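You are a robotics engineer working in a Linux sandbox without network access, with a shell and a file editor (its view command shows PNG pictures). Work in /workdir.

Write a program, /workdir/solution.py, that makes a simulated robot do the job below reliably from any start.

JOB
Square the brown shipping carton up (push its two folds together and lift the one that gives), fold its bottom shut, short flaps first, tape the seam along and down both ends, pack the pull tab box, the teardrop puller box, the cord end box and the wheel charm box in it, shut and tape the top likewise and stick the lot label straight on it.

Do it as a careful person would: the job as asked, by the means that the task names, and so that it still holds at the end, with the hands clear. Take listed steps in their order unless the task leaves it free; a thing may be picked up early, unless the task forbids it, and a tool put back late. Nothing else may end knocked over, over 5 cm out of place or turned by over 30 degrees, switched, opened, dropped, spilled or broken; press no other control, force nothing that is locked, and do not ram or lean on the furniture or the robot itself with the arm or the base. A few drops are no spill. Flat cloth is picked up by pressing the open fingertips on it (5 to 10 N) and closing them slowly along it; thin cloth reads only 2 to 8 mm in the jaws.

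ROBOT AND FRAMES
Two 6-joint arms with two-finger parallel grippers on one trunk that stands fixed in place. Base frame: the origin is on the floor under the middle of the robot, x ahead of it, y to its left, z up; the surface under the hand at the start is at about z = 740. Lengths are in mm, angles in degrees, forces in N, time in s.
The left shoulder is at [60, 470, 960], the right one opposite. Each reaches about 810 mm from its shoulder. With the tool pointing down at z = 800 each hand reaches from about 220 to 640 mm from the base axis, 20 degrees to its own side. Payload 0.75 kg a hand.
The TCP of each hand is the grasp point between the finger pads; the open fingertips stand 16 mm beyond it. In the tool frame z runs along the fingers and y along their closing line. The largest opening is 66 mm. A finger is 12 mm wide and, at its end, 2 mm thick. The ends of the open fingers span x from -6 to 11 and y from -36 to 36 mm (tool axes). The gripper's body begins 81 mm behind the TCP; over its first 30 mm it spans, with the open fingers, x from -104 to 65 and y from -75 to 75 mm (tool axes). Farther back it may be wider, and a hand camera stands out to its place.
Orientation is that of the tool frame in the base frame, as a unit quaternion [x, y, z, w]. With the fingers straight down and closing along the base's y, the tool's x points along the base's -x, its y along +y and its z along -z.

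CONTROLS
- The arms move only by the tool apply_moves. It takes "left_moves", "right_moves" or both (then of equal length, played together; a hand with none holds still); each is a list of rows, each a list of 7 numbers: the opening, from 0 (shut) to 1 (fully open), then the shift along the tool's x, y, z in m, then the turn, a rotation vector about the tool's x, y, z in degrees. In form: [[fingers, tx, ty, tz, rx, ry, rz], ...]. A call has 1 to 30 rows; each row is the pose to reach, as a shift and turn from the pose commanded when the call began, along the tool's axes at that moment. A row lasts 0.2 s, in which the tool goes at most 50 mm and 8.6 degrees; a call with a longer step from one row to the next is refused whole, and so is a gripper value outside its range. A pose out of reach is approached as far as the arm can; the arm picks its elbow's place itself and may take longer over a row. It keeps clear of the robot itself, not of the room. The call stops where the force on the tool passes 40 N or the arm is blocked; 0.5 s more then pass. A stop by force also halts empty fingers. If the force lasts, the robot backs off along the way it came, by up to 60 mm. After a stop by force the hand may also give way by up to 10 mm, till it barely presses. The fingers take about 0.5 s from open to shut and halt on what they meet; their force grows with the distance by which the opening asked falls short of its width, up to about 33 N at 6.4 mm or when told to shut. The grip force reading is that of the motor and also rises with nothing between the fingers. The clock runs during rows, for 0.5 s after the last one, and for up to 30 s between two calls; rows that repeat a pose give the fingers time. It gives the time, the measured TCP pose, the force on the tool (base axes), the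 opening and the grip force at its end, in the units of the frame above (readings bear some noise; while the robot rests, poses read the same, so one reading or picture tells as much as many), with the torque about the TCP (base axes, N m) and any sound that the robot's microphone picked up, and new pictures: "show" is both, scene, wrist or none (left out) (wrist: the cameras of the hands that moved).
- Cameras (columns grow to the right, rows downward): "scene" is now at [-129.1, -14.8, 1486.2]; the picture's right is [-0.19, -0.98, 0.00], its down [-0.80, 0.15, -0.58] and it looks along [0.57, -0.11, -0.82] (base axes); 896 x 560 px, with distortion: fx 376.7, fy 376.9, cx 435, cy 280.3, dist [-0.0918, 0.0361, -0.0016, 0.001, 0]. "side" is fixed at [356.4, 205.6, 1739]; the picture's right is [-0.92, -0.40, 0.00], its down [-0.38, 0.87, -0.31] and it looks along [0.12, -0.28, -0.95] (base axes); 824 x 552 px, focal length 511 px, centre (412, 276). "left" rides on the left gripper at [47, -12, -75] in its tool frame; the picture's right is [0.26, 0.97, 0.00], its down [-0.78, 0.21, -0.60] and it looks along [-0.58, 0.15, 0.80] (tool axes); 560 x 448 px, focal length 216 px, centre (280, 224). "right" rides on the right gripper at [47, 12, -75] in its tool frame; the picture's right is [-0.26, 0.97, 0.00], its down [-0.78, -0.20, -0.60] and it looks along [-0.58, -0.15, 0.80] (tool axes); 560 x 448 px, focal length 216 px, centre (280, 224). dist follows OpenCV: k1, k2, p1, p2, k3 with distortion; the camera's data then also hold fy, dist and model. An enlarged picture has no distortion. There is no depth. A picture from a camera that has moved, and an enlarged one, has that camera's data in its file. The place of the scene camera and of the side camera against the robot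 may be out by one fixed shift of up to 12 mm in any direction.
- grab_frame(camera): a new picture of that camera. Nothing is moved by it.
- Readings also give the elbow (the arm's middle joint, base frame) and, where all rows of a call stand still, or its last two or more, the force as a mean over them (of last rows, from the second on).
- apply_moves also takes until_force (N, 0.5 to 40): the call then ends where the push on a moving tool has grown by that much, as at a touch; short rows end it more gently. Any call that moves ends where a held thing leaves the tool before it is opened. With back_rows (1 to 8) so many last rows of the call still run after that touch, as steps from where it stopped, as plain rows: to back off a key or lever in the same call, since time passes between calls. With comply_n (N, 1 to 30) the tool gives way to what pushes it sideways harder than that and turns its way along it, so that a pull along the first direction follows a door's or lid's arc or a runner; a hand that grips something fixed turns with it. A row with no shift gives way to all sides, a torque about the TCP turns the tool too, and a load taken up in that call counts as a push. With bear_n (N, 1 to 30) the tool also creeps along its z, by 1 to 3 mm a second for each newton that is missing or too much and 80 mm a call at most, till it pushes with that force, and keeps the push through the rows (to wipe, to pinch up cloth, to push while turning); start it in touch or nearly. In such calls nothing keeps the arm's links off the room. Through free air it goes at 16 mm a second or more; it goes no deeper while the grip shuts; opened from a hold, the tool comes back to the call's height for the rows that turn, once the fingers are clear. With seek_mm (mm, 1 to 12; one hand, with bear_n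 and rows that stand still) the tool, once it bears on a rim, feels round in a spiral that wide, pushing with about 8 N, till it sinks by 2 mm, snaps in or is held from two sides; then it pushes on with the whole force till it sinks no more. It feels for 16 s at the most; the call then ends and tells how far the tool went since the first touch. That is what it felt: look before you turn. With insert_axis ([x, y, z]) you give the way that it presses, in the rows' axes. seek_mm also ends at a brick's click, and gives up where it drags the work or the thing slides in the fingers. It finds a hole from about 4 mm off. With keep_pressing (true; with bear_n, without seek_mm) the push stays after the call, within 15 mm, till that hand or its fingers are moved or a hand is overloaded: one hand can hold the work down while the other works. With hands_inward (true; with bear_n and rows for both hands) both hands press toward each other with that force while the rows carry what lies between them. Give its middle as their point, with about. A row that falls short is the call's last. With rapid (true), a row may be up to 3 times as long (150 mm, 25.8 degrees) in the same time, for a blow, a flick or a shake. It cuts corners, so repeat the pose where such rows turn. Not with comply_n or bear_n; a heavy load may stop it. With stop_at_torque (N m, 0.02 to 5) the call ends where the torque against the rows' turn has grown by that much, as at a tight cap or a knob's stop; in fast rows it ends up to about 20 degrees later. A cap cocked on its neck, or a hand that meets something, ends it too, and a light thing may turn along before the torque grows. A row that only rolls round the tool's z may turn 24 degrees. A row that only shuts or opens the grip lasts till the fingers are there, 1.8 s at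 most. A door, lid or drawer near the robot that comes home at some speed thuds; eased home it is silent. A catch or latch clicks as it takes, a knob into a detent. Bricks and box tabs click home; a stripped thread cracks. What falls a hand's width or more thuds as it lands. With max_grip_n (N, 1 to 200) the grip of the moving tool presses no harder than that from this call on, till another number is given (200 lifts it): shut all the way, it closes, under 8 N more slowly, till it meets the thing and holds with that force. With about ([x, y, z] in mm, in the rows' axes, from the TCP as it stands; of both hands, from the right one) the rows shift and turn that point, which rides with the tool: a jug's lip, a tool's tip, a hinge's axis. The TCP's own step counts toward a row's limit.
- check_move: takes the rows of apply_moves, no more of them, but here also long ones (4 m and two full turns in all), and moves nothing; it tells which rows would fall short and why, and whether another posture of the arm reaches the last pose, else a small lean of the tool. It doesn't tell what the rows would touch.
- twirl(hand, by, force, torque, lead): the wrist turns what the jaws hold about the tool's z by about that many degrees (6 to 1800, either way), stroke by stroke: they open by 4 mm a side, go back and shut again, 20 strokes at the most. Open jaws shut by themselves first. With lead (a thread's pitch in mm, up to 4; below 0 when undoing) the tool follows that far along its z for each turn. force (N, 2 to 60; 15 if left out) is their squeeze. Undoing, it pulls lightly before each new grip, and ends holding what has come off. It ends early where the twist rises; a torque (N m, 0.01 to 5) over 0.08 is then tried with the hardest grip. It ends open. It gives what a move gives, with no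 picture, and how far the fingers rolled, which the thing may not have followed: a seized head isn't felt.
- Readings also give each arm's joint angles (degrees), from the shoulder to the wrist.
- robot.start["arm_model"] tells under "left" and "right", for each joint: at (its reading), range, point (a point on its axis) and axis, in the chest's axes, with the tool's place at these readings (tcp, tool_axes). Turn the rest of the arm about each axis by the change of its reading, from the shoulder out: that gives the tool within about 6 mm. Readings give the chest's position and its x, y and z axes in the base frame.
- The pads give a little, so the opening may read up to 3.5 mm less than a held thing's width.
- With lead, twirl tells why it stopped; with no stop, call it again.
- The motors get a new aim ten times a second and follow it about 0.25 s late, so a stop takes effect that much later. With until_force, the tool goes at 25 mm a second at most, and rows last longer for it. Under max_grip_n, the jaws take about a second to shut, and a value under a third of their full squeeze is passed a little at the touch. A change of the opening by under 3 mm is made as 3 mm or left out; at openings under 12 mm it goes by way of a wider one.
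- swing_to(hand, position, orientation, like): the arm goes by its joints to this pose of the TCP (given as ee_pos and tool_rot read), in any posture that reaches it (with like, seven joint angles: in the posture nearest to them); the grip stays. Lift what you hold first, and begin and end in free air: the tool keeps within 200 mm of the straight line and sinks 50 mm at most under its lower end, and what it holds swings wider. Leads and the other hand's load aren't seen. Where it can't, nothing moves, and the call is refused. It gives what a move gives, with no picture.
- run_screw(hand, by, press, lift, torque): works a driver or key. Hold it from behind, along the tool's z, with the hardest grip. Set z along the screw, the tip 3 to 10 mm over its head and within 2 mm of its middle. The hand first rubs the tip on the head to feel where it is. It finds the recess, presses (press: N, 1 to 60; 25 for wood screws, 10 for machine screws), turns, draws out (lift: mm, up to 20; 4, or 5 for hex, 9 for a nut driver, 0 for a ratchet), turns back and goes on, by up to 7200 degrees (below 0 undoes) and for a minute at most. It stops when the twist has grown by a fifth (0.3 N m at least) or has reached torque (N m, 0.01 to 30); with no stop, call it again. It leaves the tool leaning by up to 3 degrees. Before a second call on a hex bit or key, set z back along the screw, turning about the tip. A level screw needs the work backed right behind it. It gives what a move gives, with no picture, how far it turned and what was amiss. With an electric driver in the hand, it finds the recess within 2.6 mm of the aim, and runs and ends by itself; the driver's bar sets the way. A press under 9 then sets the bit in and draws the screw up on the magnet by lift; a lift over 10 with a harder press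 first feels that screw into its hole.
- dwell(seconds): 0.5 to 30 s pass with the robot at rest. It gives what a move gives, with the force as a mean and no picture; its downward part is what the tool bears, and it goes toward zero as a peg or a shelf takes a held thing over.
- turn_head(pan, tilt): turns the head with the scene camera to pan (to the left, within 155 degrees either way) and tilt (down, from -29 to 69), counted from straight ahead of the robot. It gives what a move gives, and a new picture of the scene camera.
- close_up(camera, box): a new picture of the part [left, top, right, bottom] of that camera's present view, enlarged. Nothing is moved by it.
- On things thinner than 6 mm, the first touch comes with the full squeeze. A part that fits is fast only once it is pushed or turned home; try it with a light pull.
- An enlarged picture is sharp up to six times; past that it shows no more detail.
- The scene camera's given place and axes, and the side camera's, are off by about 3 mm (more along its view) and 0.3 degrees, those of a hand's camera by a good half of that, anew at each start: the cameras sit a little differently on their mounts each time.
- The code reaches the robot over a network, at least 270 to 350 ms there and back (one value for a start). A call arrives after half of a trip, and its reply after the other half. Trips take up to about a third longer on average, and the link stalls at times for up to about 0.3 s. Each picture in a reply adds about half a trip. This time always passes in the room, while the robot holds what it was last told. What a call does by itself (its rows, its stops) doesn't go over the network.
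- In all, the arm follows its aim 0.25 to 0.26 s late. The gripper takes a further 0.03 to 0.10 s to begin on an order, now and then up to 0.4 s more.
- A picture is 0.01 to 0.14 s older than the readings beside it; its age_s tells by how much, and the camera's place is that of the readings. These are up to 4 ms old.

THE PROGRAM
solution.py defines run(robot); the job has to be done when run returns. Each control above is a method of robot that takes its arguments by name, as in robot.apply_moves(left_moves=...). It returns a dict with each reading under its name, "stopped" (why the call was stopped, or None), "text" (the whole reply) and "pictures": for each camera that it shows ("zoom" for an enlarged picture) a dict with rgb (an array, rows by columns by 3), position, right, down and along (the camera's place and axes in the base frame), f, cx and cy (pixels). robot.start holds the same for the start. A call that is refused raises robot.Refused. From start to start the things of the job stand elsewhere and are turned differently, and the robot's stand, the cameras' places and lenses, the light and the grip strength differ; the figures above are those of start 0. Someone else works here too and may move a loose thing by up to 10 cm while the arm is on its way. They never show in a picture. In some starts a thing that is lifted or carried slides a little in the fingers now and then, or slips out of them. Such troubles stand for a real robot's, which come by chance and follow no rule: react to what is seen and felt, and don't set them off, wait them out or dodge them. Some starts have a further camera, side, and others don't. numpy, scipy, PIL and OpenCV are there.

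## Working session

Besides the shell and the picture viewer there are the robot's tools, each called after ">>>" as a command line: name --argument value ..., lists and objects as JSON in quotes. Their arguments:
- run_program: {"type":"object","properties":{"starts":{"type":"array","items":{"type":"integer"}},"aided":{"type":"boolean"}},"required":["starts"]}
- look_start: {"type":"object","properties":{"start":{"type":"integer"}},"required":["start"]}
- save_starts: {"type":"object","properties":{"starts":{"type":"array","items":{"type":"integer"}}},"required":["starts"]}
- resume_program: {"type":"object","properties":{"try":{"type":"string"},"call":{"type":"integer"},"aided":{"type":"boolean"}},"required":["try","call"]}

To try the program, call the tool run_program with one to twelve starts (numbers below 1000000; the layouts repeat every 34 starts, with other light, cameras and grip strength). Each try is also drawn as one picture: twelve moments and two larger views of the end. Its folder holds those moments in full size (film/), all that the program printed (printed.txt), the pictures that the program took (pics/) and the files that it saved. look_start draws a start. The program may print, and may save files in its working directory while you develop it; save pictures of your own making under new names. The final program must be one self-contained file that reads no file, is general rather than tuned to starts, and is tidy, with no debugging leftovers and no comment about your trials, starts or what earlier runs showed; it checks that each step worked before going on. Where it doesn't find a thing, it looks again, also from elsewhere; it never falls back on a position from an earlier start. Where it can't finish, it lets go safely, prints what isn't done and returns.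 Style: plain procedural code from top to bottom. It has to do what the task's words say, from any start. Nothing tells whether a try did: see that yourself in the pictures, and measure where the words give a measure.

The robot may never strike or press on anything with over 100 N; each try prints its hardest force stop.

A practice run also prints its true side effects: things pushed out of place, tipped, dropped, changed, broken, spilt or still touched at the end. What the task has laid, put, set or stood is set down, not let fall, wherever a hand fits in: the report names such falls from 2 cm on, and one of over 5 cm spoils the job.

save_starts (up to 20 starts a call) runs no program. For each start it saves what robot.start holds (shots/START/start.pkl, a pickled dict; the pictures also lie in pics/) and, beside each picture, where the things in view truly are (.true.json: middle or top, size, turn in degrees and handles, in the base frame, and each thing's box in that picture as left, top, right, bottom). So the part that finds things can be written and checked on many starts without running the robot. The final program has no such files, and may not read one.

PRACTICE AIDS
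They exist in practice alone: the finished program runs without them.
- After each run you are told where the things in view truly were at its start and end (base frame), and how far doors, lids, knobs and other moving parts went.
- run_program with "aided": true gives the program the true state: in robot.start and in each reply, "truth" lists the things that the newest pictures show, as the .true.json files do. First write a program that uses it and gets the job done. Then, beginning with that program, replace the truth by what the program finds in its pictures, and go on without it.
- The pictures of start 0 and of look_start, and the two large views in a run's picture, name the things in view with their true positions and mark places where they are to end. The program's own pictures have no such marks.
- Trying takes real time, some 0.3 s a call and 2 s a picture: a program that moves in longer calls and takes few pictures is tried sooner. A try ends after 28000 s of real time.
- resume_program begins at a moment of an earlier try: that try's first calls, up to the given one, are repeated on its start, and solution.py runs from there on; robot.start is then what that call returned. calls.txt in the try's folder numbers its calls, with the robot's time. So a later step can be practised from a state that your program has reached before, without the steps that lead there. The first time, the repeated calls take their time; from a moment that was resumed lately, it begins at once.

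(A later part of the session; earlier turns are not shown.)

>>> run_program --starts '[133,134,135,136,137,138,139,140,141,142,143,144]'

```text
start 133: the program ran to its end; ended at 1267 s after 601 calls; force stops 0; side effects: none; picture: runs/112_start133/film.png
truly, at the start (base frame, mm): brown shipping carton middle [412.0, -223.0, 742.0], turned -83.0 degrees; pull tab box middle [300.0, -25.0, 757.0], turned -100.0 degrees; brown shipping carton inside top [373.0, -228.0, 818.0], turned -83.0 degrees; teardrop puller box middle [358.0, 130.0, 757.0], turned -71.0 degrees; cord end box middle [484.0, 3.0, 757.0], turned 174.0 degrees; wheel charm box middle [478.0, 149.0, 757.0], turned 11.0 degrees; lot label middle [604.0, 65.0, 815.0], turned -90.0 degrees; brown shipping carton left bottom flap middle [329.0, -198.0, 748.0], turned to 0.0 degrees (shut 90.0, open 0.0); brown shipping carton left wall middle [408.0, -188.0, 748.0], turned to 2.0 degrees (shut 90.0, open 0.0); brown shipping carton front bottom flap middle [329.0, -234.0, 742.0], turned to 0.0 degrees (shut 90.0, open 0.0); brown shipping carton left top flap middle [487.0, -178.0, 748.0], turned to 0.0 degrees (shut 90.0, open 0.0); brown shipping carton front top flap middle [496.0, -213.0, 742.0], turned to 0.0 degrees (shut 90.0, open 0.0); brown shipping carton back bottom flap middle [348.0, -382.0, 751.0], turned to 0.0 degrees (shut 90.0, open 0.0); label feeder middle [630.0, 65.0, 777.0], turned -90.0 degrees; brown shipping carton back wall middle [431.0, -372.0, 751.0], turned to 178.0 degrees (shut 90.0, open 0.0); brown shipping carton back top flap middle [514.0, -361.0, 751.0], turned to 0.0 degrees (shut 90.0, open 0.0)
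truly, at the end (base frame, mm): brown shipping carton middle [457.0, -122.0, 787.0], turned -84.0 degrees; pull tab box middle [381.0, -70.0, 764.0], turned 7.0 degrees; brown shipping carton inside top [380.0, -130.0, 748.0], turned -84.0 degrees; teardrop puller box middle [385.0, -135.0, 760.0], turned 6.0 degrees; cord end box middle [376.0, -68.0, 798.0], turned -173.0 degrees; wheel charm box middle [382.0, -136.0, 794.0], turned 7.0 degrees; lot label middle [410.0, -133.0, 835.0], turned -174.0 degrees; red tape gun middle [453.0, -589.0, 769.0], turned 11.0 degrees; brown shipping carton right top flap middle [387.0, -206.0, 829.0], turned to 89.9 degrees (shut 90.0, open 0.0); brown shipping carton right wall middle [393.0, -244.0, 787.0], turned to 87.6 degrees (shut 90.0, open 0.0)
truly, parts that move: brown shipping carton left bottom flap turns from 90 (shut) to 0 (open) degrees: 0 at the start, 0 to 90 on the way, 89.7 at the end; brown shipping carton left wall turns from 90 (shut) to 0 (open) degrees: 2 at the start, 2 to 134.4 on the way, 87.6 at the end; brown shipping carton front bottom flap turns from 90 (shut) to 0 (open) degrees: 0 at the start, -0.5 to 90.3 on the way, 90 at the end; brown shipping carton left top flap turns from 90 (shut) to 0 (open) degrees: 0 at the start, 0 to 90 on the way, 89.9 at the end; brown shipping carton front top flap turns from 90 (shut) to 0 (open) degrees: 0 at the start, -0.7 to 90.3 on the way, 90.2 at the end; brown shipping carton back bottom flap turns from 90 (shut) to 0 (open) degrees: 0 at the start, -9.1 to 90.3 on the way, 90 at the end; brown shipping carton back wall turns from 90 (shut) to 0 (open) degrees: 178 at the start, 45 to 178 on the way, 92.4 at the end; brown shipping carton back top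 flap turns from 90 (shut) to 0 (open) degrees: 0 at the start, -1.7 to 90.3 on the way, 89.9 at the end
The carton is packed, taped and labelled.

start 134: the program ran to its end; ended at 1279 s after 597 calls; force stops 0; side effects: none; picture: runs/112_start134/film.png
truly, at the start (base frame, mm): brown shipping carton middle [436.0, -245.0, 742.0], turned -68.0 degrees; pull tab box middle [361.0, -2.0, 757.0], turned -96.0 degrees; brown shipping carton inside top [399.0, -259.0, 818.0], turned -68.0 degrees; teardrop puller box middle [321.0, 102.0, 757.0], turned 6.0 degrees; cord end box middle [487.0, 15.0, 757.0], turned 165.0 degrees; wheel charm box middle [456.0, 158.0, 757.0], turned -148.0 degrees; lot label middle [592.0, 46.0, 815.0], turned -84.0 degrees; brown shipping carton left bottom flap middle [349.0, -242.0, 748.0], turned to 0.0 degrees (shut 90.0, open 0.0); brown shipping carton left wall middle [423.0, -212.0, 748.0], turned to 2.0 degrees (shut 90.0, open 0.0); brown shipping carton front bottom flap middle [358.0, -276.0, 742.0], turned to 0.0 degrees (shut 90.0, open 0.0); brown shipping carton left top flap middle [498.0, -183.0, 748.0], turned to 0.0 degrees (shut 90.0, open 0.0); brown shipping carton front top flap middle [514.0, -214.0, 742.0], turned to 0.0 degrees (shut 90.0, open 0.0); label feeder middle [618.0, 49.0, 777.0], turned -84.0 degrees; brown shipping carton back bottom flap middle [413.0, -415.0, 751.0], turned to 0.0 degrees (shut 90.0, open 0.0); brown shipping carton back wall middle [491.0, -384.0, 751.0], turned to 178.0 degrees (shut 90.0, open 0.0); brown shipping carton back top flap middle [569.0, -354.0, 751.0], turned to 0.0 degrees (shut 90.0, open 0.0)
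truly, at the end (base frame, mm): brown shipping carton middle [466.0, -143.0, 787.0], turned -84.0 degrees; pull tab box middle [386.0, -88.0, 764.0], turned 5.0 degrees; brown shipping carton inside top [389.0, -151.0, 748.0], turned -84.0 degrees; teardrop puller box middle [392.0, -152.0, 760.0], turned 2.0 degrees; cord end box middle [381.0, -86.0, 798.0], turned -178.0 degrees; wheel charm box middle [391.0, -152.0, 794.0], turned -177.0 degrees; lot label middle [417.0, -151.0, 835.0], turned -175.0 degrees; red tape gun middle [464.0, -630.0, 769.0], turned 23.0 degrees; brown shipping carton right top flap middle [397.0, -223.0, 829.0], turned to 90.0 degrees (shut 90.0, open 0.0); brown shipping carton right wall middle [400.0, -262.0, 787.0], turned to 90.3 degrees (shut 90.0, open 0.0); brown shipping carton back top flap middle [351.0, -154.0, 833.0], turned to 90.0 degrees (shut 90.0, open 0.0)
truly, parts that move: brown shipping carton left bottom flap turns from 90 (shut) to 0 (open) degrees: 0 at the start, 0 to 90 on the way, 89.7 at the end; brown shipping carton left wall turns from 90 (shut) to 0 (open) degrees: 2 at the start, 2 to 135 on the way, 90.3 at the end; brown shipping carton front bottom flap turns from 90 (shut) to 0 (open) degrees: 0 at the start, -1.5 to 90.3 on the way, 90 at the end; brown shipping carton left top flap turns from 90 (shut) to 0 (open) degrees: 0 at the start, 0 to 90 on the way, 89.9 at the end; brown shipping carton front top flap turns from 90 (shut) to 0 (open) degrees: 0 at the start, -0.2 to 90.3 on the way, 90.3 at the end; brown shipping carton back bottom flap turns from 90 (shut) to 0 (open) degrees: 0 at the start, -8.3 to 90.3 on the way, 90 at the end; brown shipping carton back wall turns from 90 (shut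) to 0 (open) degrees: 178 at the start, 45 to 178 on the way, 89.7 at the end; brown shipping carton back top flap turns from 90 (shut) to 0 (open) degrees: 0 at the start, -2.9 to 90.3 on the way, 90 at the end
The carton is packed, taped and labelled.

start 135: the program ran to its end; ended at 1226 s after 596 calls; force stops 0; side effects: none; picture: runs/112_start135/film.png
truly, at the start (base frame, mm): brown shipping carton middle [498.0, -191.0, 742.0], turned -94.0 degrees; pull tab box middle [356.0, 87.0, 757.0], turned 104.0 degrees; brown shipping carton inside top [458.0, -188.0, 818.0], turned -94.0 degrees; teardrop puller box middle [341.0, 199.0, 757.0], turned 162.0 degrees; cord end box middle [495.0, 25.0, 757.0], turned -69.0 degrees; wheel charm box middle [509.0, 210.0, 757.0], turned 111.0 degrees; lot label middle [622.0, 102.0, 815.0], turned -94.0 degrees; brown shipping carton left bottom flap middle [421.0, -151.0, 748.0], turned to 0.0 degrees (shut 90.0, open 0.0); brown shipping carton front bottom flap middle [414.0, -185.0, 742.0], turned to 0.0 degrees (shut 90.0, open 0.0); brown shipping carton left wall middle [500.0, -156.0, 748.0], turned to 2.0 degrees (shut 90.0, open 0.0); label feeder middle [648.0, 100.0, 777.0], turned -94.0 degrees; brown shipping carton back bottom flap middle [404.0, -335.0, 751.0], turned to 0.0 degrees (shut 90.0, open 0.0); brown shipping carton left top flap middle [580.0, -161.0, 748.0], turned to 0.0 degrees (shut 90.0, open 0.0); brown shipping carton front top flap middle [582.0, -197.0, 742.0], turned to 0.0 degrees (shut 90.0, open 0.0); brown shipping carton back wall middle [488.0, -341.0, 751.0], turned to 178.0 degrees (shut 90.0, open 0.0); brown shipping carton right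 bottom flap middle [405.0, -370.0, 744.0], turned to -0.0 degrees (shut 90.0, open 0.0)
truly, at the end (base frame, mm): brown shipping carton middle [456.0, -68.0, 787.0], turned -69.0 degrees; pull tab box middle [366.0, -32.0, 764.0], turned -160.0 degrees; brown shipping carton inside top [384.0, -96.0, 748.0], turned -69.0 degrees; teardrop puller box middle [388.0, -95.0, 760.0], turned -162.0 degrees; cord end box middle [362.0, -31.0, 798.0], turned 17.0 degrees; wheel charm box middle [387.0, -95.0, 794.0], turned -162.0 degrees; lot label middle [414.0, -86.0, 835.0], turned -158.0 degrees; red tape gun middle [489.0, -536.0, 769.0], turned 17.0 degrees
truly, parts that move: brown shipping carton left bottom flap turns from 90 (shut) to 0 (open) degrees: 0 at the start, 0 to 90.4 on the way, 89.7 at the end; brown shipping carton front bottom flap turns from 90 (shut) to 0 (open) degrees: 0 at the start, -1.5 to 90.3 on the way, 90 at the end; brown shipping carton left wall turns from 90 (shut) to 0 (open) degrees: 2 at the start, 2 to 135 on the way, 91.3 at the end; brown shipping carton back bottom flap turns from 90 (shut) to 0 (open) degrees: 0 at the start, -9 to 90.3 on the way, 90 at the end; brown shipping carton left top flap turns from 90 (shut) to 0 (open) degrees: 0 at the start, 0 to 92.3 on the way, 89.9 at the end; brown shipping carton front top flap turns from 90 (shut) to 0 (open) degrees: 0 at the start, -0.5 to 90.3 on the way, 90.3 at the end; brown shipping carton back wall turns from 90 (shut) to 0 (open) degrees: 178 at the start, 45 to 178 on the way, 88.7 at the end; brown shipping carton right bottom flap turns from 90 (shut) to 0 (open) degrees: -0 at the start, -0 to 155.5 on the way, 89.7 at the end
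The carton is packed, taped and labelled.

start 136: the program ran to its end; ended at 1497 s after 727 calls; force stops 0; side effects: none; picture: runs/112_start136/film.png
truly, at the start (base frame, mm): pull tab box middle [416.0, 33.0, 757.0], turned -2.0 degrees; brown shipping carton inside top [486.0, -168.0, 818.0], turned -94.0 degrees; teardrop puller box middle [402.0, 156.0, 757.0], turned -176.0 degrees; cord end box middle [527.0, 40.0, 757.0], turned -67.0 degrees; wheel charm box middle [536.0, 160.0, 757.0], turned 7.0 degrees; lot label middle [645.0, 87.0, 815.0], turned -95.0 degrees; brown shipping carton left bottom flap middle [448.0, -130.0, 748.0], turned to 0.0 degrees (shut 90.0, open 0.0); brown shipping carton front bottom flap middle [442.0, -165.0, 742.0], turned to 0.0 degrees (shut 90.0, open 0.0); brown shipping carton left wall middle [528.0, -136.0, 748.0], turned to 2.0 degrees (shut 90.0, open 0.0); brown shipping carton back bottom flap middle [431.0, -314.0, 751.0], turned to 0.0 degrees (shut 90.0, open 0.0); brown shipping carton right bottom flap middle [432.0, -349.0, 744.0], turned to -0.0 degrees (shut 90.0, open 0.0); brown shipping carton back wall middle [514.0, -320.0, 751.0], turned to 178.0 degrees (shut 90.0, open 0.0); brown shipping carton left top flap middle [608.0, -142.0, 748.0], turned to 0.0 degrees (shut 90.0, open 0.0); brown shipping carton front top flap middle [609.0, -177.0, 742.0], turned to 0.0 degrees (shut 90.0, open 0.0); label feeder middle [671.0, 84.0, 777.0], turned -95.0 degrees; brown shipping carton back top flap middle [598.0, -326.0, 751.0], turned to 0.0 degrees (shut 90.0, open 0.0)
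truly, at the end (base frame, mm): brown shipping carton middle [460.0, -102.0, 787.0], turned -84.0 degrees; pull tab box middle [379.0, -47.0, 764.0], turned 2.0 degrees; brown shipping carton inside top [384.0, -111.0, 748.0], turned -84.0 degrees; teardrop puller box middle [388.0, -112.0, 760.0], turned -177.0 degrees; cord end box middle [373.0, -45.0, 798.0], turned 2.0 degrees; wheel charm box middle [383.0, -113.0, 794.0], turned 3.0 degrees; lot label middle [415.0, -115.0, 835.0], turned -173.0 degrees; red tape gun middle [487.0, -499.0, 769.0], turned 7.0 degrees; brown shipping carton right wall middle [396.0, -221.0, 787.0], turned to 90.3 degrees (shut 90.0, open 0.0); brown shipping carton right top flap middle [393.0, -183.0, 829.0], turned to 89.9 degrees (shut 90.0, open 0.0)
truly, parts that move: brown shipping carton left bottom flap turns from 90 (shut) to 0 (open) degrees: 0 at the start, -1.3 to 90 on the way, 89.7 at the end; brown shipping carton front bottom flap turns from 90 (shut) to 0 (open) degrees: 0 at the start, -2.3 to 90.3 on the way, 90 at the end; brown shipping carton left wall turns from 90 (shut) to 0 (open) degrees: 2 at the start, 2 to 134.4 on the way, 90.3 at the end; brown shipping carton back bottom flap turns from 90 (shut) to 0 (open) degrees: 0 at the start, -9.1 to 90.3 on the way, 90 at the end; brown shipping carton right bottom flap turns from 90 (shut) to 0 (open) degrees: -0 at the start, -0 to 154.1 on the way, 89.7 at the end; brown shipping carton back wall turns from 90 (shut) to 0 (open) degrees: 178 at the start, 45 to 178 on the way, 89.7 at the end; brown shipping carton left top flap turns from 90 (shut) to 0 (open) degrees: 0 at the start, 0 to 92.6 on the way, 89.9 at the end; brown shipping carton front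 top flap turns from 90 (shut) to 0 (open) degrees: 0 at the start, -1 to 90.3 on the way, 90.2 at the end
Trying again, as the arms and cameras could not be calibrated.
The carton is packed, taped and labelled.

start 137: the program ran to its end; ended at 1708 s after 693 calls; force stops 1, the hardest at 40 N; side effects: none; picture: runs/112_start137/film.png
truly, at the start (base frame, mm): brown shipping carton middle [424.0, -117.0, 742.0], turned -65.0 degrees; pull tab box middle [371.0, 111.0, 757.0], turned 29.0 degrees; brown shipping carton inside top [388.0, -134.0, 818.0], turned -65.0 degrees; teardrop puller box middle [426.0, 251.0, 757.0], turned 34.0 degrees; cord end box middle [487.0, 95.0, 757.0], turned 179.0 degrees; wheel charm box middle [551.0, 195.0, 757.0], turned 112.0 degrees; lot label middle [654.0, 119.0, 815.0], turned -78.0 degrees; brown shipping carton left bottom flap middle [337.0, -119.0, 748.0], turned to 0.0 degrees (shut 90.0, open 0.0); brown shipping carton left wall middle [409.0, -85.0, 748.0], turned to 2.0 degrees (shut 90.0, open 0.0); brown shipping carton front bottom flap middle [348.0, -152.0, 742.0], turned to 0.0 degrees (shut 90.0, open 0.0); brown shipping carton left top flap middle [482.0, -51.0, 748.0], turned to 0.0 degrees (shut 90.0, open 0.0); brown shipping carton front top flap middle [500.0, -81.0, 742.0], turned to 0.0 degrees (shut 90.0, open 0.0); brown shipping carton back bottom flap middle [413.0, -288.0, 751.0], turned to 0.0 degrees (shut 90.0, open 0.0); brown shipping carton back wall middle [488.0, -252.0, 751.0], turned to 178.0 degrees (shut 90.0, open 0.0); brown shipping carton back top flap middle [564.0, -216.0, 751.0], turned to 0.0 degrees (shut 90.0, open 0.0)
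truly, at the end (base frame, mm): brown shipping carton middle [459.0, -107.0, 787.0], turned -83.0 degrees; pull tab box middle [378.0, -47.0, 764.0], turned 7.0 degrees; brown shipping carton inside top [383.0, -117.0, 748.0], turned -83.0 degrees; teardrop puller box middle [384.0, -112.0, 760.0], turned 5.0 degrees; cord end box middle [375.0, -46.0, 798.0], turned -176.0 degrees; wheel charm box middle [385.0, -112.0, 794.0], turned -176.0 degrees; lot label middle [654.0, 119.0, 815.0], turned -78.0 degrees; brown shipping carton left top flap middle [372.0, -41.0, 829.0], turned to 89.9 degrees (shut 90.0, open 0.0); brown shipping carton back top flap middle [344.0, -115.0, 833.0], turned to 89.9 degrees (shut 90.0, open 0.0); brown shipping carton left wall middle [369.0, -3.0, 787.0], turned to 92.3 degrees (shut 90.0, open 0.0); brown shipping carton back wall middle [306.0, -120.0, 787.0], turned to 87.7 degrees (shut 90.0, open 0.0); brown shipping carton front top flap middle [421.0, -112.0, 833.0], turned to 90.3 degrees (shut 90.0, open 0.0); brown shipping carton left bottom flap middle [372.0, -41.0, 745.0], turned to 89.7 degrees (shut 90.0, open 0.0); red tape gun middle [494.0, -505.0, 769.0], turned 21.0 degrees; brown shipping carton right top flap middle [393.0, -187.0, 829.0], turned to 89.9 degrees (shut 90.0, open 0.0); brown shipping carton back bottom flap middle [344.0, -115.0, 742.0], turned to 90.0 degrees (shut 90.0, open 0.0)
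truly, parts that move: brown shipping carton left bottom flap turns from 90 (shut) to 0 (open) degrees: 0 at the start, 0 to 91.7 on the way, 89.7 at the end; brown shipping carton left wall turns from 90 (shut) to 0 (open) degrees: 2 at the start, 2 to 134.2 on the way, 92.3 at the end; brown shipping carton front bottom flap turns from 90 (shut) to 0 (open) degrees: 0 at the start, -3.8 to 90.3 on the way, 90 at the end; brown shipping carton left top flap turns from 90 (shut) to 0 (open) degrees: 0 at the start, 0 to 90 on the way, 89.9 at the end; brown shipping carton front top flap turns from 90 (shut) to 0 (open) degrees: 0 at the start, -0.3 to 90.3 on the way, 90.3 at the end; brown shipping carton back bottom flap turns from 90 (shut) to 0 (open) degrees: 0 at the start, -7.1 to 90.3 on the way, 90 at the end; brown shipping carton back wall turns from 90 (shut) to 0 (open) degrees: 178 at the start, 45.8 to 178 on the way, 87.7 at the end; brown shipping carton back top flap turns from 90 (shut) to 0 (open) degrees: 0 at the start, -3.9 to 90.3 on the way, 89.9 at the end
Trying again, as row 7 steps farther than a row can; nothing moved.
Trying again, as a pose was out of reach.
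Stopped, as row 6 steps farther than a row can; nothing moved. Not done: stick the label on.

start 138: the program ran to its end; ended at 1493 s after 643 calls; force stops 1, the hardest at 40 N; side effects: none; picture: runs/112_start138/film.png
truly, at the start (base frame, mm): brown shipping carton middle [468.0, -109.0, 742.0], turned -87.0 degrees; pull tab box middle [315.0, 72.0, 757.0], turned -138.0 degrees; brown shipping carton inside top [428.0, -111.0, 818.0], turned -87.0 degrees; teardrop puller box middle [348.0, 219.0, 757.0], turned 128.0 degrees; cord end box middle [469.0, 131.0, 757.0], turned 65.0 degrees; wheel charm box middle [507.0, 257.0, 757.0], turned 115.0 degrees; lot label middle [592.0, 98.0, 815.0], turned -74.0 degrees; brown shipping carton left bottom flap middle [386.0, -78.0, 748.0], turned to 0.0 degrees (shut 90.0, open 0.0); brown shipping carton front bottom flap middle [384.0, -113.0, 742.0], turned to 0.0 degrees (shut 90.0, open 0.0); brown shipping carton left wall middle [466.0, -73.0, 748.0], turned to 2.0 degrees (shut 90.0, open 0.0); label feeder middle [617.0, 105.0, 777.0], turned -74.0 degrees; brown shipping carton back bottom flap middle [393.0, -263.0, 751.0], turned to 0.0 degrees (shut 90.0, open 0.0); brown shipping carton left top flap middle [546.0, -69.0, 748.0], turned to 0.0 degrees (shut 90.0, open 0.0); brown shipping carton back wall middle [476.0, -258.0, 751.0], turned to 178.0 degrees (shut 90.0, open 0.0); brown shipping carton front top flap middle [552.0, -104.0, 742.0], turned to 0.0 degrees (shut 90.0, open 0.0); brown shipping carton back top flap middle [560.0, -253.0, 751.0], turned to 0.0 degrees (shut 90.0, open 0.0)
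truly, at the end (base frame, mm): brown shipping carton middle [459.0, -100.0, 787.0], turned -83.0 degrees; pull tab box middle [376.0, -46.0, 764.0], turned 5.0 degrees; brown shipping carton inside top [383.0, -110.0, 748.0], turned -83.0 degrees; teardrop puller box middle [386.0, -111.0, 760.0], turned -177.0 degrees; cord end box middle [373.0, -44.0, 798.0], turned -177.0 degrees; wheel charm box middle [382.0, -112.0, 794.0], turned -176.0 degrees; lot label middle [592.0, 98.0, 815.0], turned -74.0 degrees; red tape gun middle [465.0, -446.0, 769.0], turned 16.0 degrees; brown shipping carton right wall middle [396.0, -219.0, 787.0], turned to 91.2 degrees (shut 90.0, open 0.0); brown shipping carton right top flap middle [392.0, -181.0, 829.0], turned to 90.0 degrees (shut 90.0, open 0.0); brown shipping carton left wall middle [369.0, 3.0, 787.0], turned to 91.2 degrees (shut 90.0, open 0.0)
truly, parts that move: brown shipping carton left bottom flap turns from 90 (shut) to 0 (open) degrees: 0 at the start, -1.1 to 90.2 on the way, 89.7 at the end; brown shipping carton front bottom flap turns from 90 (shut) to 0 (open) degrees: 0 at the start, -0.6 to 90.3 on the way, 90 at the end; brown shipping carton left wall turns from 90 (shut) to 0 (open) degrees: 2 at the start, 2 to 135 on the way, 91.2 at the end; brown shipping carton back bottom flap turns from 90 (shut) to 0 (open) degrees: 0 at the start, -7.7 to 90.3 on the way, 90 at the end; brown shipping carton left top flap turns from 90 (shut) to 0 (open) degrees: 0 at the start, 0 to 93.4 on the way, 90 at the end; brown shipping carton back wall turns from 90 (shut) to 0 (open) degrees: 178 at the start, 45 to 178 on the way, 88.8 at the end; brown shipping carton front top flap turns from 90 (shut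) to 0 (open) degrees: 0 at the start, -0.3 to 90.3 on the way, 90.3 at the end; brown shipping carton back top flap turns from 90 (shut) to 0 (open) degrees: 0 at the start, -1.7 to 90.3 on the way, 90 at the end
Trying again, as row 16 steps farther than a row can; nothing moved.
Trying again, as a pose was out of reach.
Stopped, as a pose was out of reach. Not done: stick the label on.

start 139: the program ran to its end; ended at 1322 s after 645 calls; force stops 0; side effects: none; picture: runs/112_start139/film.png
truly, at the start (base frame, mm): brown shipping carton middle [470.0, -90.0, 742.0], turned -90.0 degrees; pull tab box middle [393.0, 129.0, 757.0], turned 162.0 degrees; brown shipping carton inside top [430.0, -90.0, 818.0], turned -90.0 degrees; teardrop puller box middle [397.0, 244.0, 757.0], turned -89.0 degrees; cord end box middle [537.0, 119.0, 757.0], turned -111.0 degrees; wheel charm box middle [540.0, 250.0, 757.0], turned 169.0 degrees; lot label middle [654.0, 165.0, 815.0], turned -90.0 degrees; brown shipping carton left bottom flap middle [390.0, -55.0, 748.0], turned to 0.0 degrees (shut 90.0, open 0.0); brown shipping carton front bottom flap middle [386.0, -90.0, 742.0], turned to 0.0 degrees (shut 90.0, open 0.0); brown shipping carton left wall middle [470.0, -55.0, 748.0], turned to 2.0 degrees (shut 90.0, open 0.0); brown shipping carton back bottom flap middle [386.0, -240.0, 751.0], turned to 0.0 degrees (shut 90.0, open 0.0); brown shipping carton right bottom flap middle [390.0, -275.0, 744.0], turned to -0.0 degrees (shut 90.0, open 0.0); brown shipping carton back wall middle [470.0, -240.0, 751.0], turned to 178.0 degrees (shut 90.0, open 0.0); brown shipping carton left top flap middle [550.0, -55.0, 748.0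], turned to 0.0 degrees (shut 90.0, open 0.0); brown shipping carton front top flap middle [554.0, -90.0, 742.0], turned to 0.0 degrees (shut 90.0, open 0.0); brown shipping carton back top flap middle [554.0, -240.0, 751.0], turned to 0.0 degrees (shut 90.0, open 0.0)
truly, at the end (base frame, mm): brown shipping carton middle [454.0, -63.0, 787.0], turned -69.0 degrees; pull tab box middle [364.0, -29.0, 764.0], turned -158.0 degrees; teardrop puller box middle [385.0, -93.0, 760.0], turned 21.0 degrees; cord end box middle [360.0, -34.0, 798.0], turned 22.0 degrees; wheel charm box middle [385.0, -94.0, 794.0], turned -159.0 degrees; lot label middle [410.0, -83.0, 835.0], turned -158.0 degrees; red tape gun middle [509.0, -487.0, 769.0], turned 11.0 degrees
truly, parts that move: brown shipping carton left bottom flap turns from 90 (shut) to 0 (open) degrees: 0 at the start, 0 to 90 on the way, 89.7 at the end; brown shipping carton front bottom flap turns from 90 (shut) to 0 (open) degrees: 0 at the start, -1.3 to 90.3 on the way, 90 at the end; brown shipping carton left wall turns from 90 (shut) to 0 (open) degrees: 2 at the start, 2 to 135 on the way, 89.1 at the end; brown shipping carton back bottom flap turns from 90 (shut) to 0 (open) degrees: 0 at the start, -8.8 to 90.3 on the way, 90 at the end; brown shipping carton right bottom flap turns from 90 (shut) to 0 (open) degrees: -0 at the start, -0 to 152.2 on the way, 89.7 at the end; brown shipping carton back wall turns from 90 (shut) to 0 (open) degrees: 178 at the start, 45 to 178 on the way, 90.9 at the end; brown shipping carton left top flap turns from 90 (shut) to 0 (open) degrees: 0 at the start, 0 to 90 on the way, 89.9 at the end; brown shipping carton front top flap turns from 90 (shut) to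 0 (open) degrees: 0 at the start, -1 to 90.3 on the way, 90.3 at the end
Trying again, as there is no room to grip the cord end box.
The carton is packed, taped and labelled.

start 140: the program ran to its end; ended at 1277 s after 619 calls; force stops 0; side effects: none; picture: runs/112_start140/film.png
truly, at the start (base frame, mm): brown shipping carton middle [439.0, -120.0, 742.0], turned -91.0 degrees; pull tab box middle [327.0, 118.0, 757.0], turned 171.0 degrees; brown shipping carton inside top [399.0, -120.0, 818.0], turned -91.0 degrees; teardrop puller box middle [356.0, 240.0, 757.0], turned 120.0 degrees; cord end box middle [472.0, 70.0, 757.0], turned 18.0 degrees; wheel charm box middle [484.0, 258.0, 757.0], turned -24.0 degrees; lot label middle [587.0, 166.0, 815.0], turned -90.0 degrees; brown shipping carton left bottom flap middle [359.0, -84.0, 748.0], turned to 0.0 degrees (shut 90.0, open 0.0); brown shipping carton front bottom flap middle [355.0, -119.0, 742.0], turned to 0.0 degrees (shut 90.0, open 0.0); brown shipping carton left wall middle [439.0, -85.0, 748.0], turned to 2.0 degrees (shut 90.0, open 0.0); brown shipping carton left top flap middle [519.0, -86.0, 748.0], turned to 0.0 degrees (shut 90.0, open 0.0); brown shipping carton front top flap middle [523.0, -121.0, 742.0], turned to 0.0 degrees (shut 90.0, open 0.0); brown shipping carton back bottom flap middle [354.0, -269.0, 751.0], turned to 0.0 degrees (shut 90.0, open 0.0); label feeder middle [613.0, 167.0, 777.0], turned -90.0 degrees; brown shipping carton back wall middle [437.0, -270.0, 751.0], turned to 178.0 degrees (shut 90.0, open 0.0); brown shipping carton back top flap middle [521.0, -271.0, 751.0], turned to 0.0 degrees (shut 90.0, open 0.0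)
truly, at the end (base frame, mm): brown shipping carton middle [452.0, -70.0, 787.0], turned -69.0 degrees; pull tab box middle [360.0, -37.0, 764.0], turned -159.0 degrees; brown shipping carton inside top [380.0, -98.0, 748.0], turned -69.0 degrees; teardrop puller box middle [385.0, -98.0, 760.0], turned -158.0 degrees; cord end box middle [359.0, -36.0, 798.0], turned 21.0 degrees; wheel charm box middle [381.0, -102.0, 794.0], turned 21.0 degrees; lot label middle [410.0, -90.0, 835.0], turned -159.0 degrees; red tape gun middle [438.0, -495.0, 769.0], turned 8.0 degrees
truly, parts that move: brown shipping carton left bottom flap turns from 90 (shut) to 0 (open) degrees: 0 at the start, -0.9 to 90 on the way, 89.7 at the end; brown shipping carton front bottom flap turns from 90 (shut) to 0 (open) degrees: 0 at the start, -1.7 to 90.3 on the way, 90 at the end; brown shipping carton left wall turns from 90 (shut) to 0 (open) degrees: 2 at the start, 2 to 134.3 on the way, 89.8 at the end; brown shipping carton left top flap turns from 90 (shut) to 0 (open) degrees: 0 at the start, 0 to 90 on the way, 89.9 at the end; brown shipping carton front top flap turns from 90 (shut) to 0 (open) degrees: 0 at the start, -0.5 to 90.3 on the way, 90.3 at the end; brown shipping carton back bottom flap turns from 90 (shut) to 0 (open) degrees: 0 at the start, -8.4 to 90.3 on the way, 90 at the end; brown shipping carton back wall turns from 90 (shut) to 0 (open) degrees: 178 at the start, 45.1 to 178 on the way, 90.2 at the end; brown shipping carton back top flap turns from 90 (shut) to 0 (open) degrees: 0 at the start, -2.8 to 90.3 on the way, 90.1 at the end
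The carton is packed, taped and labelled.

start 141: the program ran to its end; ended at 1411 s after 683 calls; force stops 0; side effects: none; picture: runs/112_start141/film.png
truly, at the start (base frame, mm): brown shipping carton middle [339.0, -191.0, 742.0], turned -52.0 degrees; pull tab box middle [335.0, 49.0, 757.0], turned -3.0 degrees; brown shipping carton inside top [307.0, -215.0, 818.0], turned -52.0 degrees; teardrop puller box middle [306.0, 149.0, 757.0], turned -74.0 degrees; cord end box middle [457.0, 86.0, 757.0], turned 179.0 degrees; wheel charm box middle [434.0, 183.0, 757.0], turned -87.0 degrees; lot label middle [554.0, 115.0, 815.0], turned -90.0 degrees; brown shipping carton left wall middle [317.0, -163.0, 748.0], turned to 2.0 degrees (shut 90.0, open 0.0); brown shipping carton left bottom flap middle [254.0, -212.0, 748.0], turned to 0.0 degrees (shut 90.0, open 0.0); brown shipping carton left top flap middle [381.0, -114.0, 748.0], turned to 0.0 degrees (shut 90.0, open 0.0); brown shipping carton front bottom flap middle [272.0, -242.0, 742.0], turned to 0.0 degrees (shut 90.0, open 0.0); brown shipping carton front top flap middle [405.0, -140.0, 742.0], turned to 0.0 degrees (shut 90.0, open 0.0); label feeder middle [580.0, 115.0, 777.0], turned -90.0 degrees; brown shipping carton back wall middle [430.0, -309.0, 751.0], turned to 178.0 degrees (shut 90.0, open 0.0); brown shipping carton back bottom flap middle [364.0, -361.0, 751.0], turned to 0.0 degrees (shut 90.0, open 0.0); brown shipping carton back top flap middle [497.0, -258.0, 751.0], turned to 0.0 degrees (shut 90.0, open 0.0)
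truly, at the end (base frame, mm): brown shipping carton middle [461.0, -100.0, 787.0], turned -82.0 degrees; pull tab box middle [383.0, -45.0, 764.0], turned 6.0 degrees; brown shipping carton inside top [385.0, -111.0, 748.0], turned -82.0 degrees; teardrop puller box middle [390.0, -108.0, 760.0], turned -174.0 degrees; cord end box middle [380.0, -41.0, 798.0], turned -171.0 degrees; wheel charm box middle [388.0, -108.0, 794.0], turned 6.0 degrees; lot label middle [414.0, -106.0, 835.0], turned -172.0 degrees; red tape gun middle [397.0, -580.0, 769.0], turned 23.0 degrees; brown shipping carton right wall middle [400.0, -221.0, 787.0], turned to 90.8 degrees (shut 90.0, open 0.0); brown shipping carton right top flap middle [395.0, -183.0, 829.0], turned to 89.9 degrees (shut 90.0, open 0.0)
truly, parts that move: brown shipping carton left wall turns from 90 (shut) to 0 (open) degrees: 2 at the start, 2 to 134.9 on the way, 90.8 at the end; brown shipping carton left bottom flap turns from 90 (shut) to 0 (open) degrees: 0 at the start, 0 to 90 on the way, 89.7 at the end; brown shipping carton left top flap turns from 90 (shut) to 0 (open) degrees: 0 at the start, 0 to 90 on the way, 89.9 at the end; brown shipping carton front bottom flap turns from 90 (shut) to 0 (open) degrees: 0 at the start, -0.2 to 90.3 on the way, 90 at the end; brown shipping carton front top flap turns from 90 (shut) to 0 (open) degrees: 0 at the start, 0 to 90.3 on the way, 90.3 at the end; brown shipping carton back wall turns from 90 (shut) to 0 (open) degrees: 178 at the start, 45 to 178 on the way, 89.2 at the end; brown shipping carton back bottom flap turns from 90 (shut) to 0 (open) degrees: 0 at the start, -8.5 to 90.3 on the way, 90 at the end; brown shipping carton back top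 flap turns from 90 (shut) to 0 (open) degrees: 0 at the start, -2.1 to 90.3 on the way, 89.9 at the end
The carton is packed, taped and labelled.

start 142: the program ran to its end; ended at 1321 s after 648 calls; force stops 0; side effects: none; picture: runs/112_start142/film.png
truly, at the start (base frame, mm): brown shipping carton middle [370.0, -240.0, 742.0], turned -90.0 degrees; pull tab box middle [265.0, -31.0, 757.0], turned 176.0 degrees; brown shipping carton inside top [330.0, -240.0, 818.0], turned -90.0 degrees; teardrop puller box middle [265.0, 91.0, 757.0], turned -38.0 degrees; cord end box middle [458.0, -63.0, 757.0], turned 121.0 degrees; wheel charm box middle [423.0, 71.0, 757.0], turned -21.0 degrees; lot label middle [554.0, 15.0, 815.0], turned -90.0 degrees; brown shipping carton left wall middle [370.0, -205.0, 748.0], turned to 2.0 degrees (shut 90.0, open 0.0); brown shipping carton left bottom flap middle [290.0, -205.0, 748.0], turned to 0.0 degrees (shut 90.0, open 0.0); brown shipping carton front bottom flap middle [286.0, -240.0, 742.0], turned to 0.0 degrees (shut 90.0, open 0.0); brown shipping carton left top flap middle [450.0, -205.0, 748.0], turned to 0.0 degrees (shut 90.0, open 0.0); brown shipping carton front top flap middle [454.0, -240.0, 742.0], turned to 0.0 degrees (shut 90.0, open 0.0); label feeder middle [580.0, 15.0, 777.0], turned -90.0 degrees; brown shipping carton back wall middle [370.0, -390.0, 751.0], turned to 178.0 degrees (shut 90.0, open 0.0); brown shipping carton back bottom flap middle [286.0, -390.0, 751.0], turned to 0.0 degrees (shut 90.0, open 0.0); brown shipping carton back top flap middle [454.0, -390.0, 751.0], turned to 0.0 degrees (shut 90.0, open 0.0)
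truly, at the end (base frame, mm): brown shipping carton middle [461.0, -171.0, 787.0], turned -84.0 degrees; pull tab box middle [385.0, -116.0, 764.0], turned 9.0 degrees; brown shipping carton inside top [384.0, -178.0, 748.0], turned -84.0 degrees; teardrop puller box middle [387.0, -181.0, 760.0], turned 7.0 degrees; cord end box middle [379.0, -113.0, 798.0], turned -174.0 degrees; wheel charm box middle [388.0, -182.0, 794.0], turned 6.0 degrees; lot label middle [414.0, -185.0, 835.0], turned -174.0 degrees; red tape gun middle [404.0, -636.0, 769.0], turned 12.0 degrees; brown shipping carton right top flap middle [391.0, -254.0, 827.0], turned to 92.6 degrees (shut 90.0, open 0.0); brown shipping carton right wall middle [395.0, -292.0, 787.0], turned to 88.5 degrees (shut 90.0, open 0.0); brown shipping carton back top flap middle [346.0, -186.0, 833.0], turned to 90.0 degrees (shut 90.0, open 0.0); brown shipping carton back wall middle [308.0, -189.0, 787.0], turned to 91.5 degrees (shut 90.0, open 0.0); brown shipping carton front top flap middle [423.0, -175.0, 833.0], turned to 90.3 degrees (shut 90.0, open 0.0)
truly, parts that move: brown shipping carton left wall turns from 90 (shut) to 0 (open) degrees: 2 at the start, 2 to 134.4 on the way, 88.5 at the end; brown shipping carton left bottom flap turns from 90 (shut) to 0 (open) degrees: 0 at the start, 0 to 90.1 on the way, 89.7 at the end; brown shipping carton front bottom flap turns from 90 (shut) to 0 (open) degrees: 0 at the start, -1.3 to 90.3 on the way, 90 at the end; brown shipping carton left top flap turns from 90 (shut) to 0 (open) degrees: 0 at the start, 0 to 90 on the way, 89.9 at the end; brown shipping carton front top flap turns from 90 (shut) to 0 (open) degrees: 0 at the start,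 -0.3 to 90.4 on the way, 90.3 at the end; brown shipping carton back wall turns from 90 (shut) to 0 (open) degrees: 178 at the start, 45 to 178 on the way, 91.5 at the end; brown shipping carton back bottom flap turns from 90 (shut) to 0 (open) degrees: 0 at the start, -8.6 to 90.4 on the way, 90 at the end; brown shipping carton back top flap turns from 90 (shut) to 0 (open) degrees: 0 at the start, -1.7 to 90.3 on the way, 90 at the end
Trying again, as the carton did not open.
The carton is packed, taped and labelled.

start 143: the program ran to its end; ended at 1425 s after 683 calls; force stops 0; side effects: none; picture: runs/112_start143/film.png
truly, at the start (base frame, mm): brown shipping carton middle [398.0, -152.0, 742.0], turned -88.0 degrees; pull tab box middle [299.0, 46.0, 757.0], turned 104.0 degrees; brown shipping carton inside top [359.0, -154.0, 818.0], turned -88.0 degrees; teardrop puller box middle [347.0, 200.0, 757.0], turned 77.0 degrees; cord end box middle [428.0, 30.0, 757.0], turned 150.0 degrees; wheel charm box middle [456.0, 200.0, 757.0], turned 15.0 degrees; lot label middle [575.0, 96.0, 815.0], turned -77.0 degrees; brown shipping carton left bottom flap middle [317.0, -120.0, 748.0], turned to 0.0 degrees (shut 90.0, open 0.0); label feeder middle [601.0, 102.0, 777.0], turned -77.0 degrees; brown shipping carton front bottom flap middle [314.0, -156.0, 742.0], turned to 0.0 degrees (shut 90.0, open 0.0); brown shipping carton left wall middle [397.0, -117.0, 748.0], turned to 2.0 degrees (shut 90.0, open 0.0); brown shipping carton left top flap middle [477.0, -114.0, 748.0], turned to 0.0 degrees (shut 90.0, open 0.0); brown shipping carton back bottom flap middle [320.0, -305.0, 751.0], turned to 0.0 degrees (shut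 90.0, open 0.0); brown shipping carton front top flap middle [482.0, -149.0, 742.0], turned to 0.0 degrees (shut 90.0, open 0.0); brown shipping carton back wall middle [404.0, -302.0, 751.0], turned to 178.0 degrees (shut 90.0, open 0.0)
truly, at the end (base frame, mm): brown shipping carton middle [459.0, -103.0, 787.0], turned -83.0 degrees; pull tab box middle [380.0, -50.0, 764.0], turned -172.0 degrees; brown shipping carton inside top [383.0, -112.0, 748.0], turned -83.0 degrees; teardrop puller box middle [388.0, -115.0, 760.0], turned -173.0 degrees; cord end box middle [377.0, -50.0, 798.0], turned -173.0 degrees; wheel charm box middle [384.0, -117.0, 794.0], turned 7.0 degrees; lot label middle [416.0, -113.0, 835.0], turned -174.0 degrees; red tape gun middle [441.0, -493.0, 769.0], turned 19.0 degrees; brown shipping carton right wall middle [396.0, -225.0, 787.0], turned to 88.2 degrees (shut 90.0, open 0.0); brown shipping carton right top flap middle [391.0, -187.0, 829.0], turned to 89.9 degrees (shut 90.0, open 0.0)
truly, parts that move: brown shipping carton left bottom flap turns from 90 (shut) to 0 (open) degrees: 0 at the start, 0 to 90.4 on the way, 89.7 at the end; brown shipping carton front bottom flap turns from 90 (shut) to 0 (open) degrees: 0 at the start, -0.4 to 90.3 on the way, 90 at the end; brown shipping carton left wall turns from 90 (shut) to 0 (open) degrees: 2 at the start, 2 to 134.1 on the way, 88.2 at the end; brown shipping carton left top flap turns from 90 (shut) to 0 (open) degrees: 0 at the start, 0 to 90 on the way, 89.9 at the end; brown shipping carton back bottom flap turns from 90 (shut) to 0 (open) degrees: 0 at the start, -8.7 to 90.3 on the way, 90 at the end; brown shipping carton front top flap turns from 90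 (shut) to 0 (open) degrees: 0 at the start, -1.2 to 90.3 on the way, 90.2 at the end; brown shipping carton back wall turns from 90 (shut) to 0 (open) degrees: 178 at the start, 45 to 178 on the way, 91.8 at the end; brown shipping carton right bottom flap turns from 90 (shut) to 0 (open) degrees: -0 at the start, -0 to 151.6 on the way, 89.7 at the end
Trying again, as there is no room to grip the teardrop puller box.
The carton is packed, taped and labelled.

start 144: the program ran to its end; ended at 1314 s after 618 calls; force stops 0; side effects: none; picture: runs/112_start144/film.png
truly, at the start (base frame, mm): brown shipping carton middle [405.0, -196.0, 742.0], turned -58.0 degrees; pull tab box middle [333.0, 5.0, 757.0], turned -171.0 degrees; brown shipping carton inside top [371.0, -217.0, 818.0], turned -58.0 degrees; teardrop puller box middle [308.0, 161.0, 757.0], turned -13.0 degrees; cord end box middle [475.0, 34.0, 757.0], turned 89.0 degrees; wheel charm box middle [480.0, 148.0, 757.0], turned 38.0 degrees; lot label middle [604.0, 70.0, 815.0], turned -87.0 degrees; brown shipping carton left bottom flap middle [318.0, -209.0, 748.0], turned to 0.0 degrees (shut 90.0, open 0.0); brown shipping carton left wall middle [386.0, -167.0, 748.0], turned to 2.0 degrees (shut 90.0, open 0.0); brown shipping carton front bottom flap middle [334.0, -241.0, 742.0], turned to 0.0 degrees (shut 90.0, open 0.0); brown shipping carton left top flap middle [454.0, -124.0, 748.0], turned to 0.0 degrees (shut 90.0, open 0.0); brown shipping carton front top flap middle [476.0, -152.0, 742.0], turned to 0.0 degrees (shut 90.0, open 0.0); brown shipping carton back bottom flap middle [413.0, -368.0, 751.0], turned to 0.0 degrees (shut 90.0, open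 0.0); brown shipping carton back wall middle [484.0, -324.0, 751.0], turned to 178.0 degrees (shut 90.0, open 0.0); brown shipping carton back top flap middle [555.0, -279.0, 751.0], turned to 0.0 degrees (shut 90.0, open 0.0)
truly, at the end (base frame, mm): brown shipping carton middle [458.0, -119.0, 787.0], turned -84.0 degrees; pull tab box middle [376.0, -64.0, 764.0], turned -174.0 degrees; brown shipping carton inside top [382.0, -127.0, 748.0], turned -84.0 degrees; teardrop puller box middle [382.0, -129.0, 760.0], turned 7.0 degrees; cord end box middle [376.0, -62.0, 798.0], turned -176.0 degrees; wheel charm box middle [382.0, -128.0, 794.0], turned 7.0 degrees; lot label middle [414.0, -129.0, 835.0], turned -174.0 degrees; red tape gun middle [481.0, -627.0, 769.0], turned 6.0 degrees; brown shipping carton right wall middle [393.0, -238.0, 787.0], turned to 90.0 degrees (shut 90.0, open 0.0); brown shipping carton right top flap middle [390.0, -200.0, 829.0], turned to 89.9 degrees (shut 90.0, open 0.0)
truly, parts that move: brown shipping carton left bottom flap turns from 90 (shut) to 0 (open) degrees: 0 at the start, 0 to 90 on the way, 89.7 at the end; brown shipping carton left wall turns from 90 (shut) to 0 (open) degrees: 2 at the start, 2 to 135 on the way, 90 at the end; brown shipping carton front bottom flap turns from 90 (shut) to 0 (open) degrees: 0 at the start, -2.4 to 90.3 on the way, 90 at the end; brown shipping carton left top flap turns from 90 (shut) to 0 (open) degrees: 0 at the start, 0 to 90 on the way, 89.9 at the end; brown shipping carton front top flap turns from 90 (shut) to 0 (open) degrees: 0 at the start, -0.3 to 90.3 on the way, 90.2 at the end; brown shipping carton back bottom flap turns from 90 (shut) to 0 (open)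 degrees: 0 at the start, -9.3 to 90.3 on the way, 90 at the end; brown shipping carton back wall turns from 90 (shut) to 0 (open) degrees: 178 at the start, 45 to 178 on the way, 90 at the end; brown shipping carton back top flap turns from 90 (shut) to 0 (open) degrees: 0 at the start, -2.4 to 90.3 on the way, 90.1 at the end
The carton is packed, taped and labelled.
```

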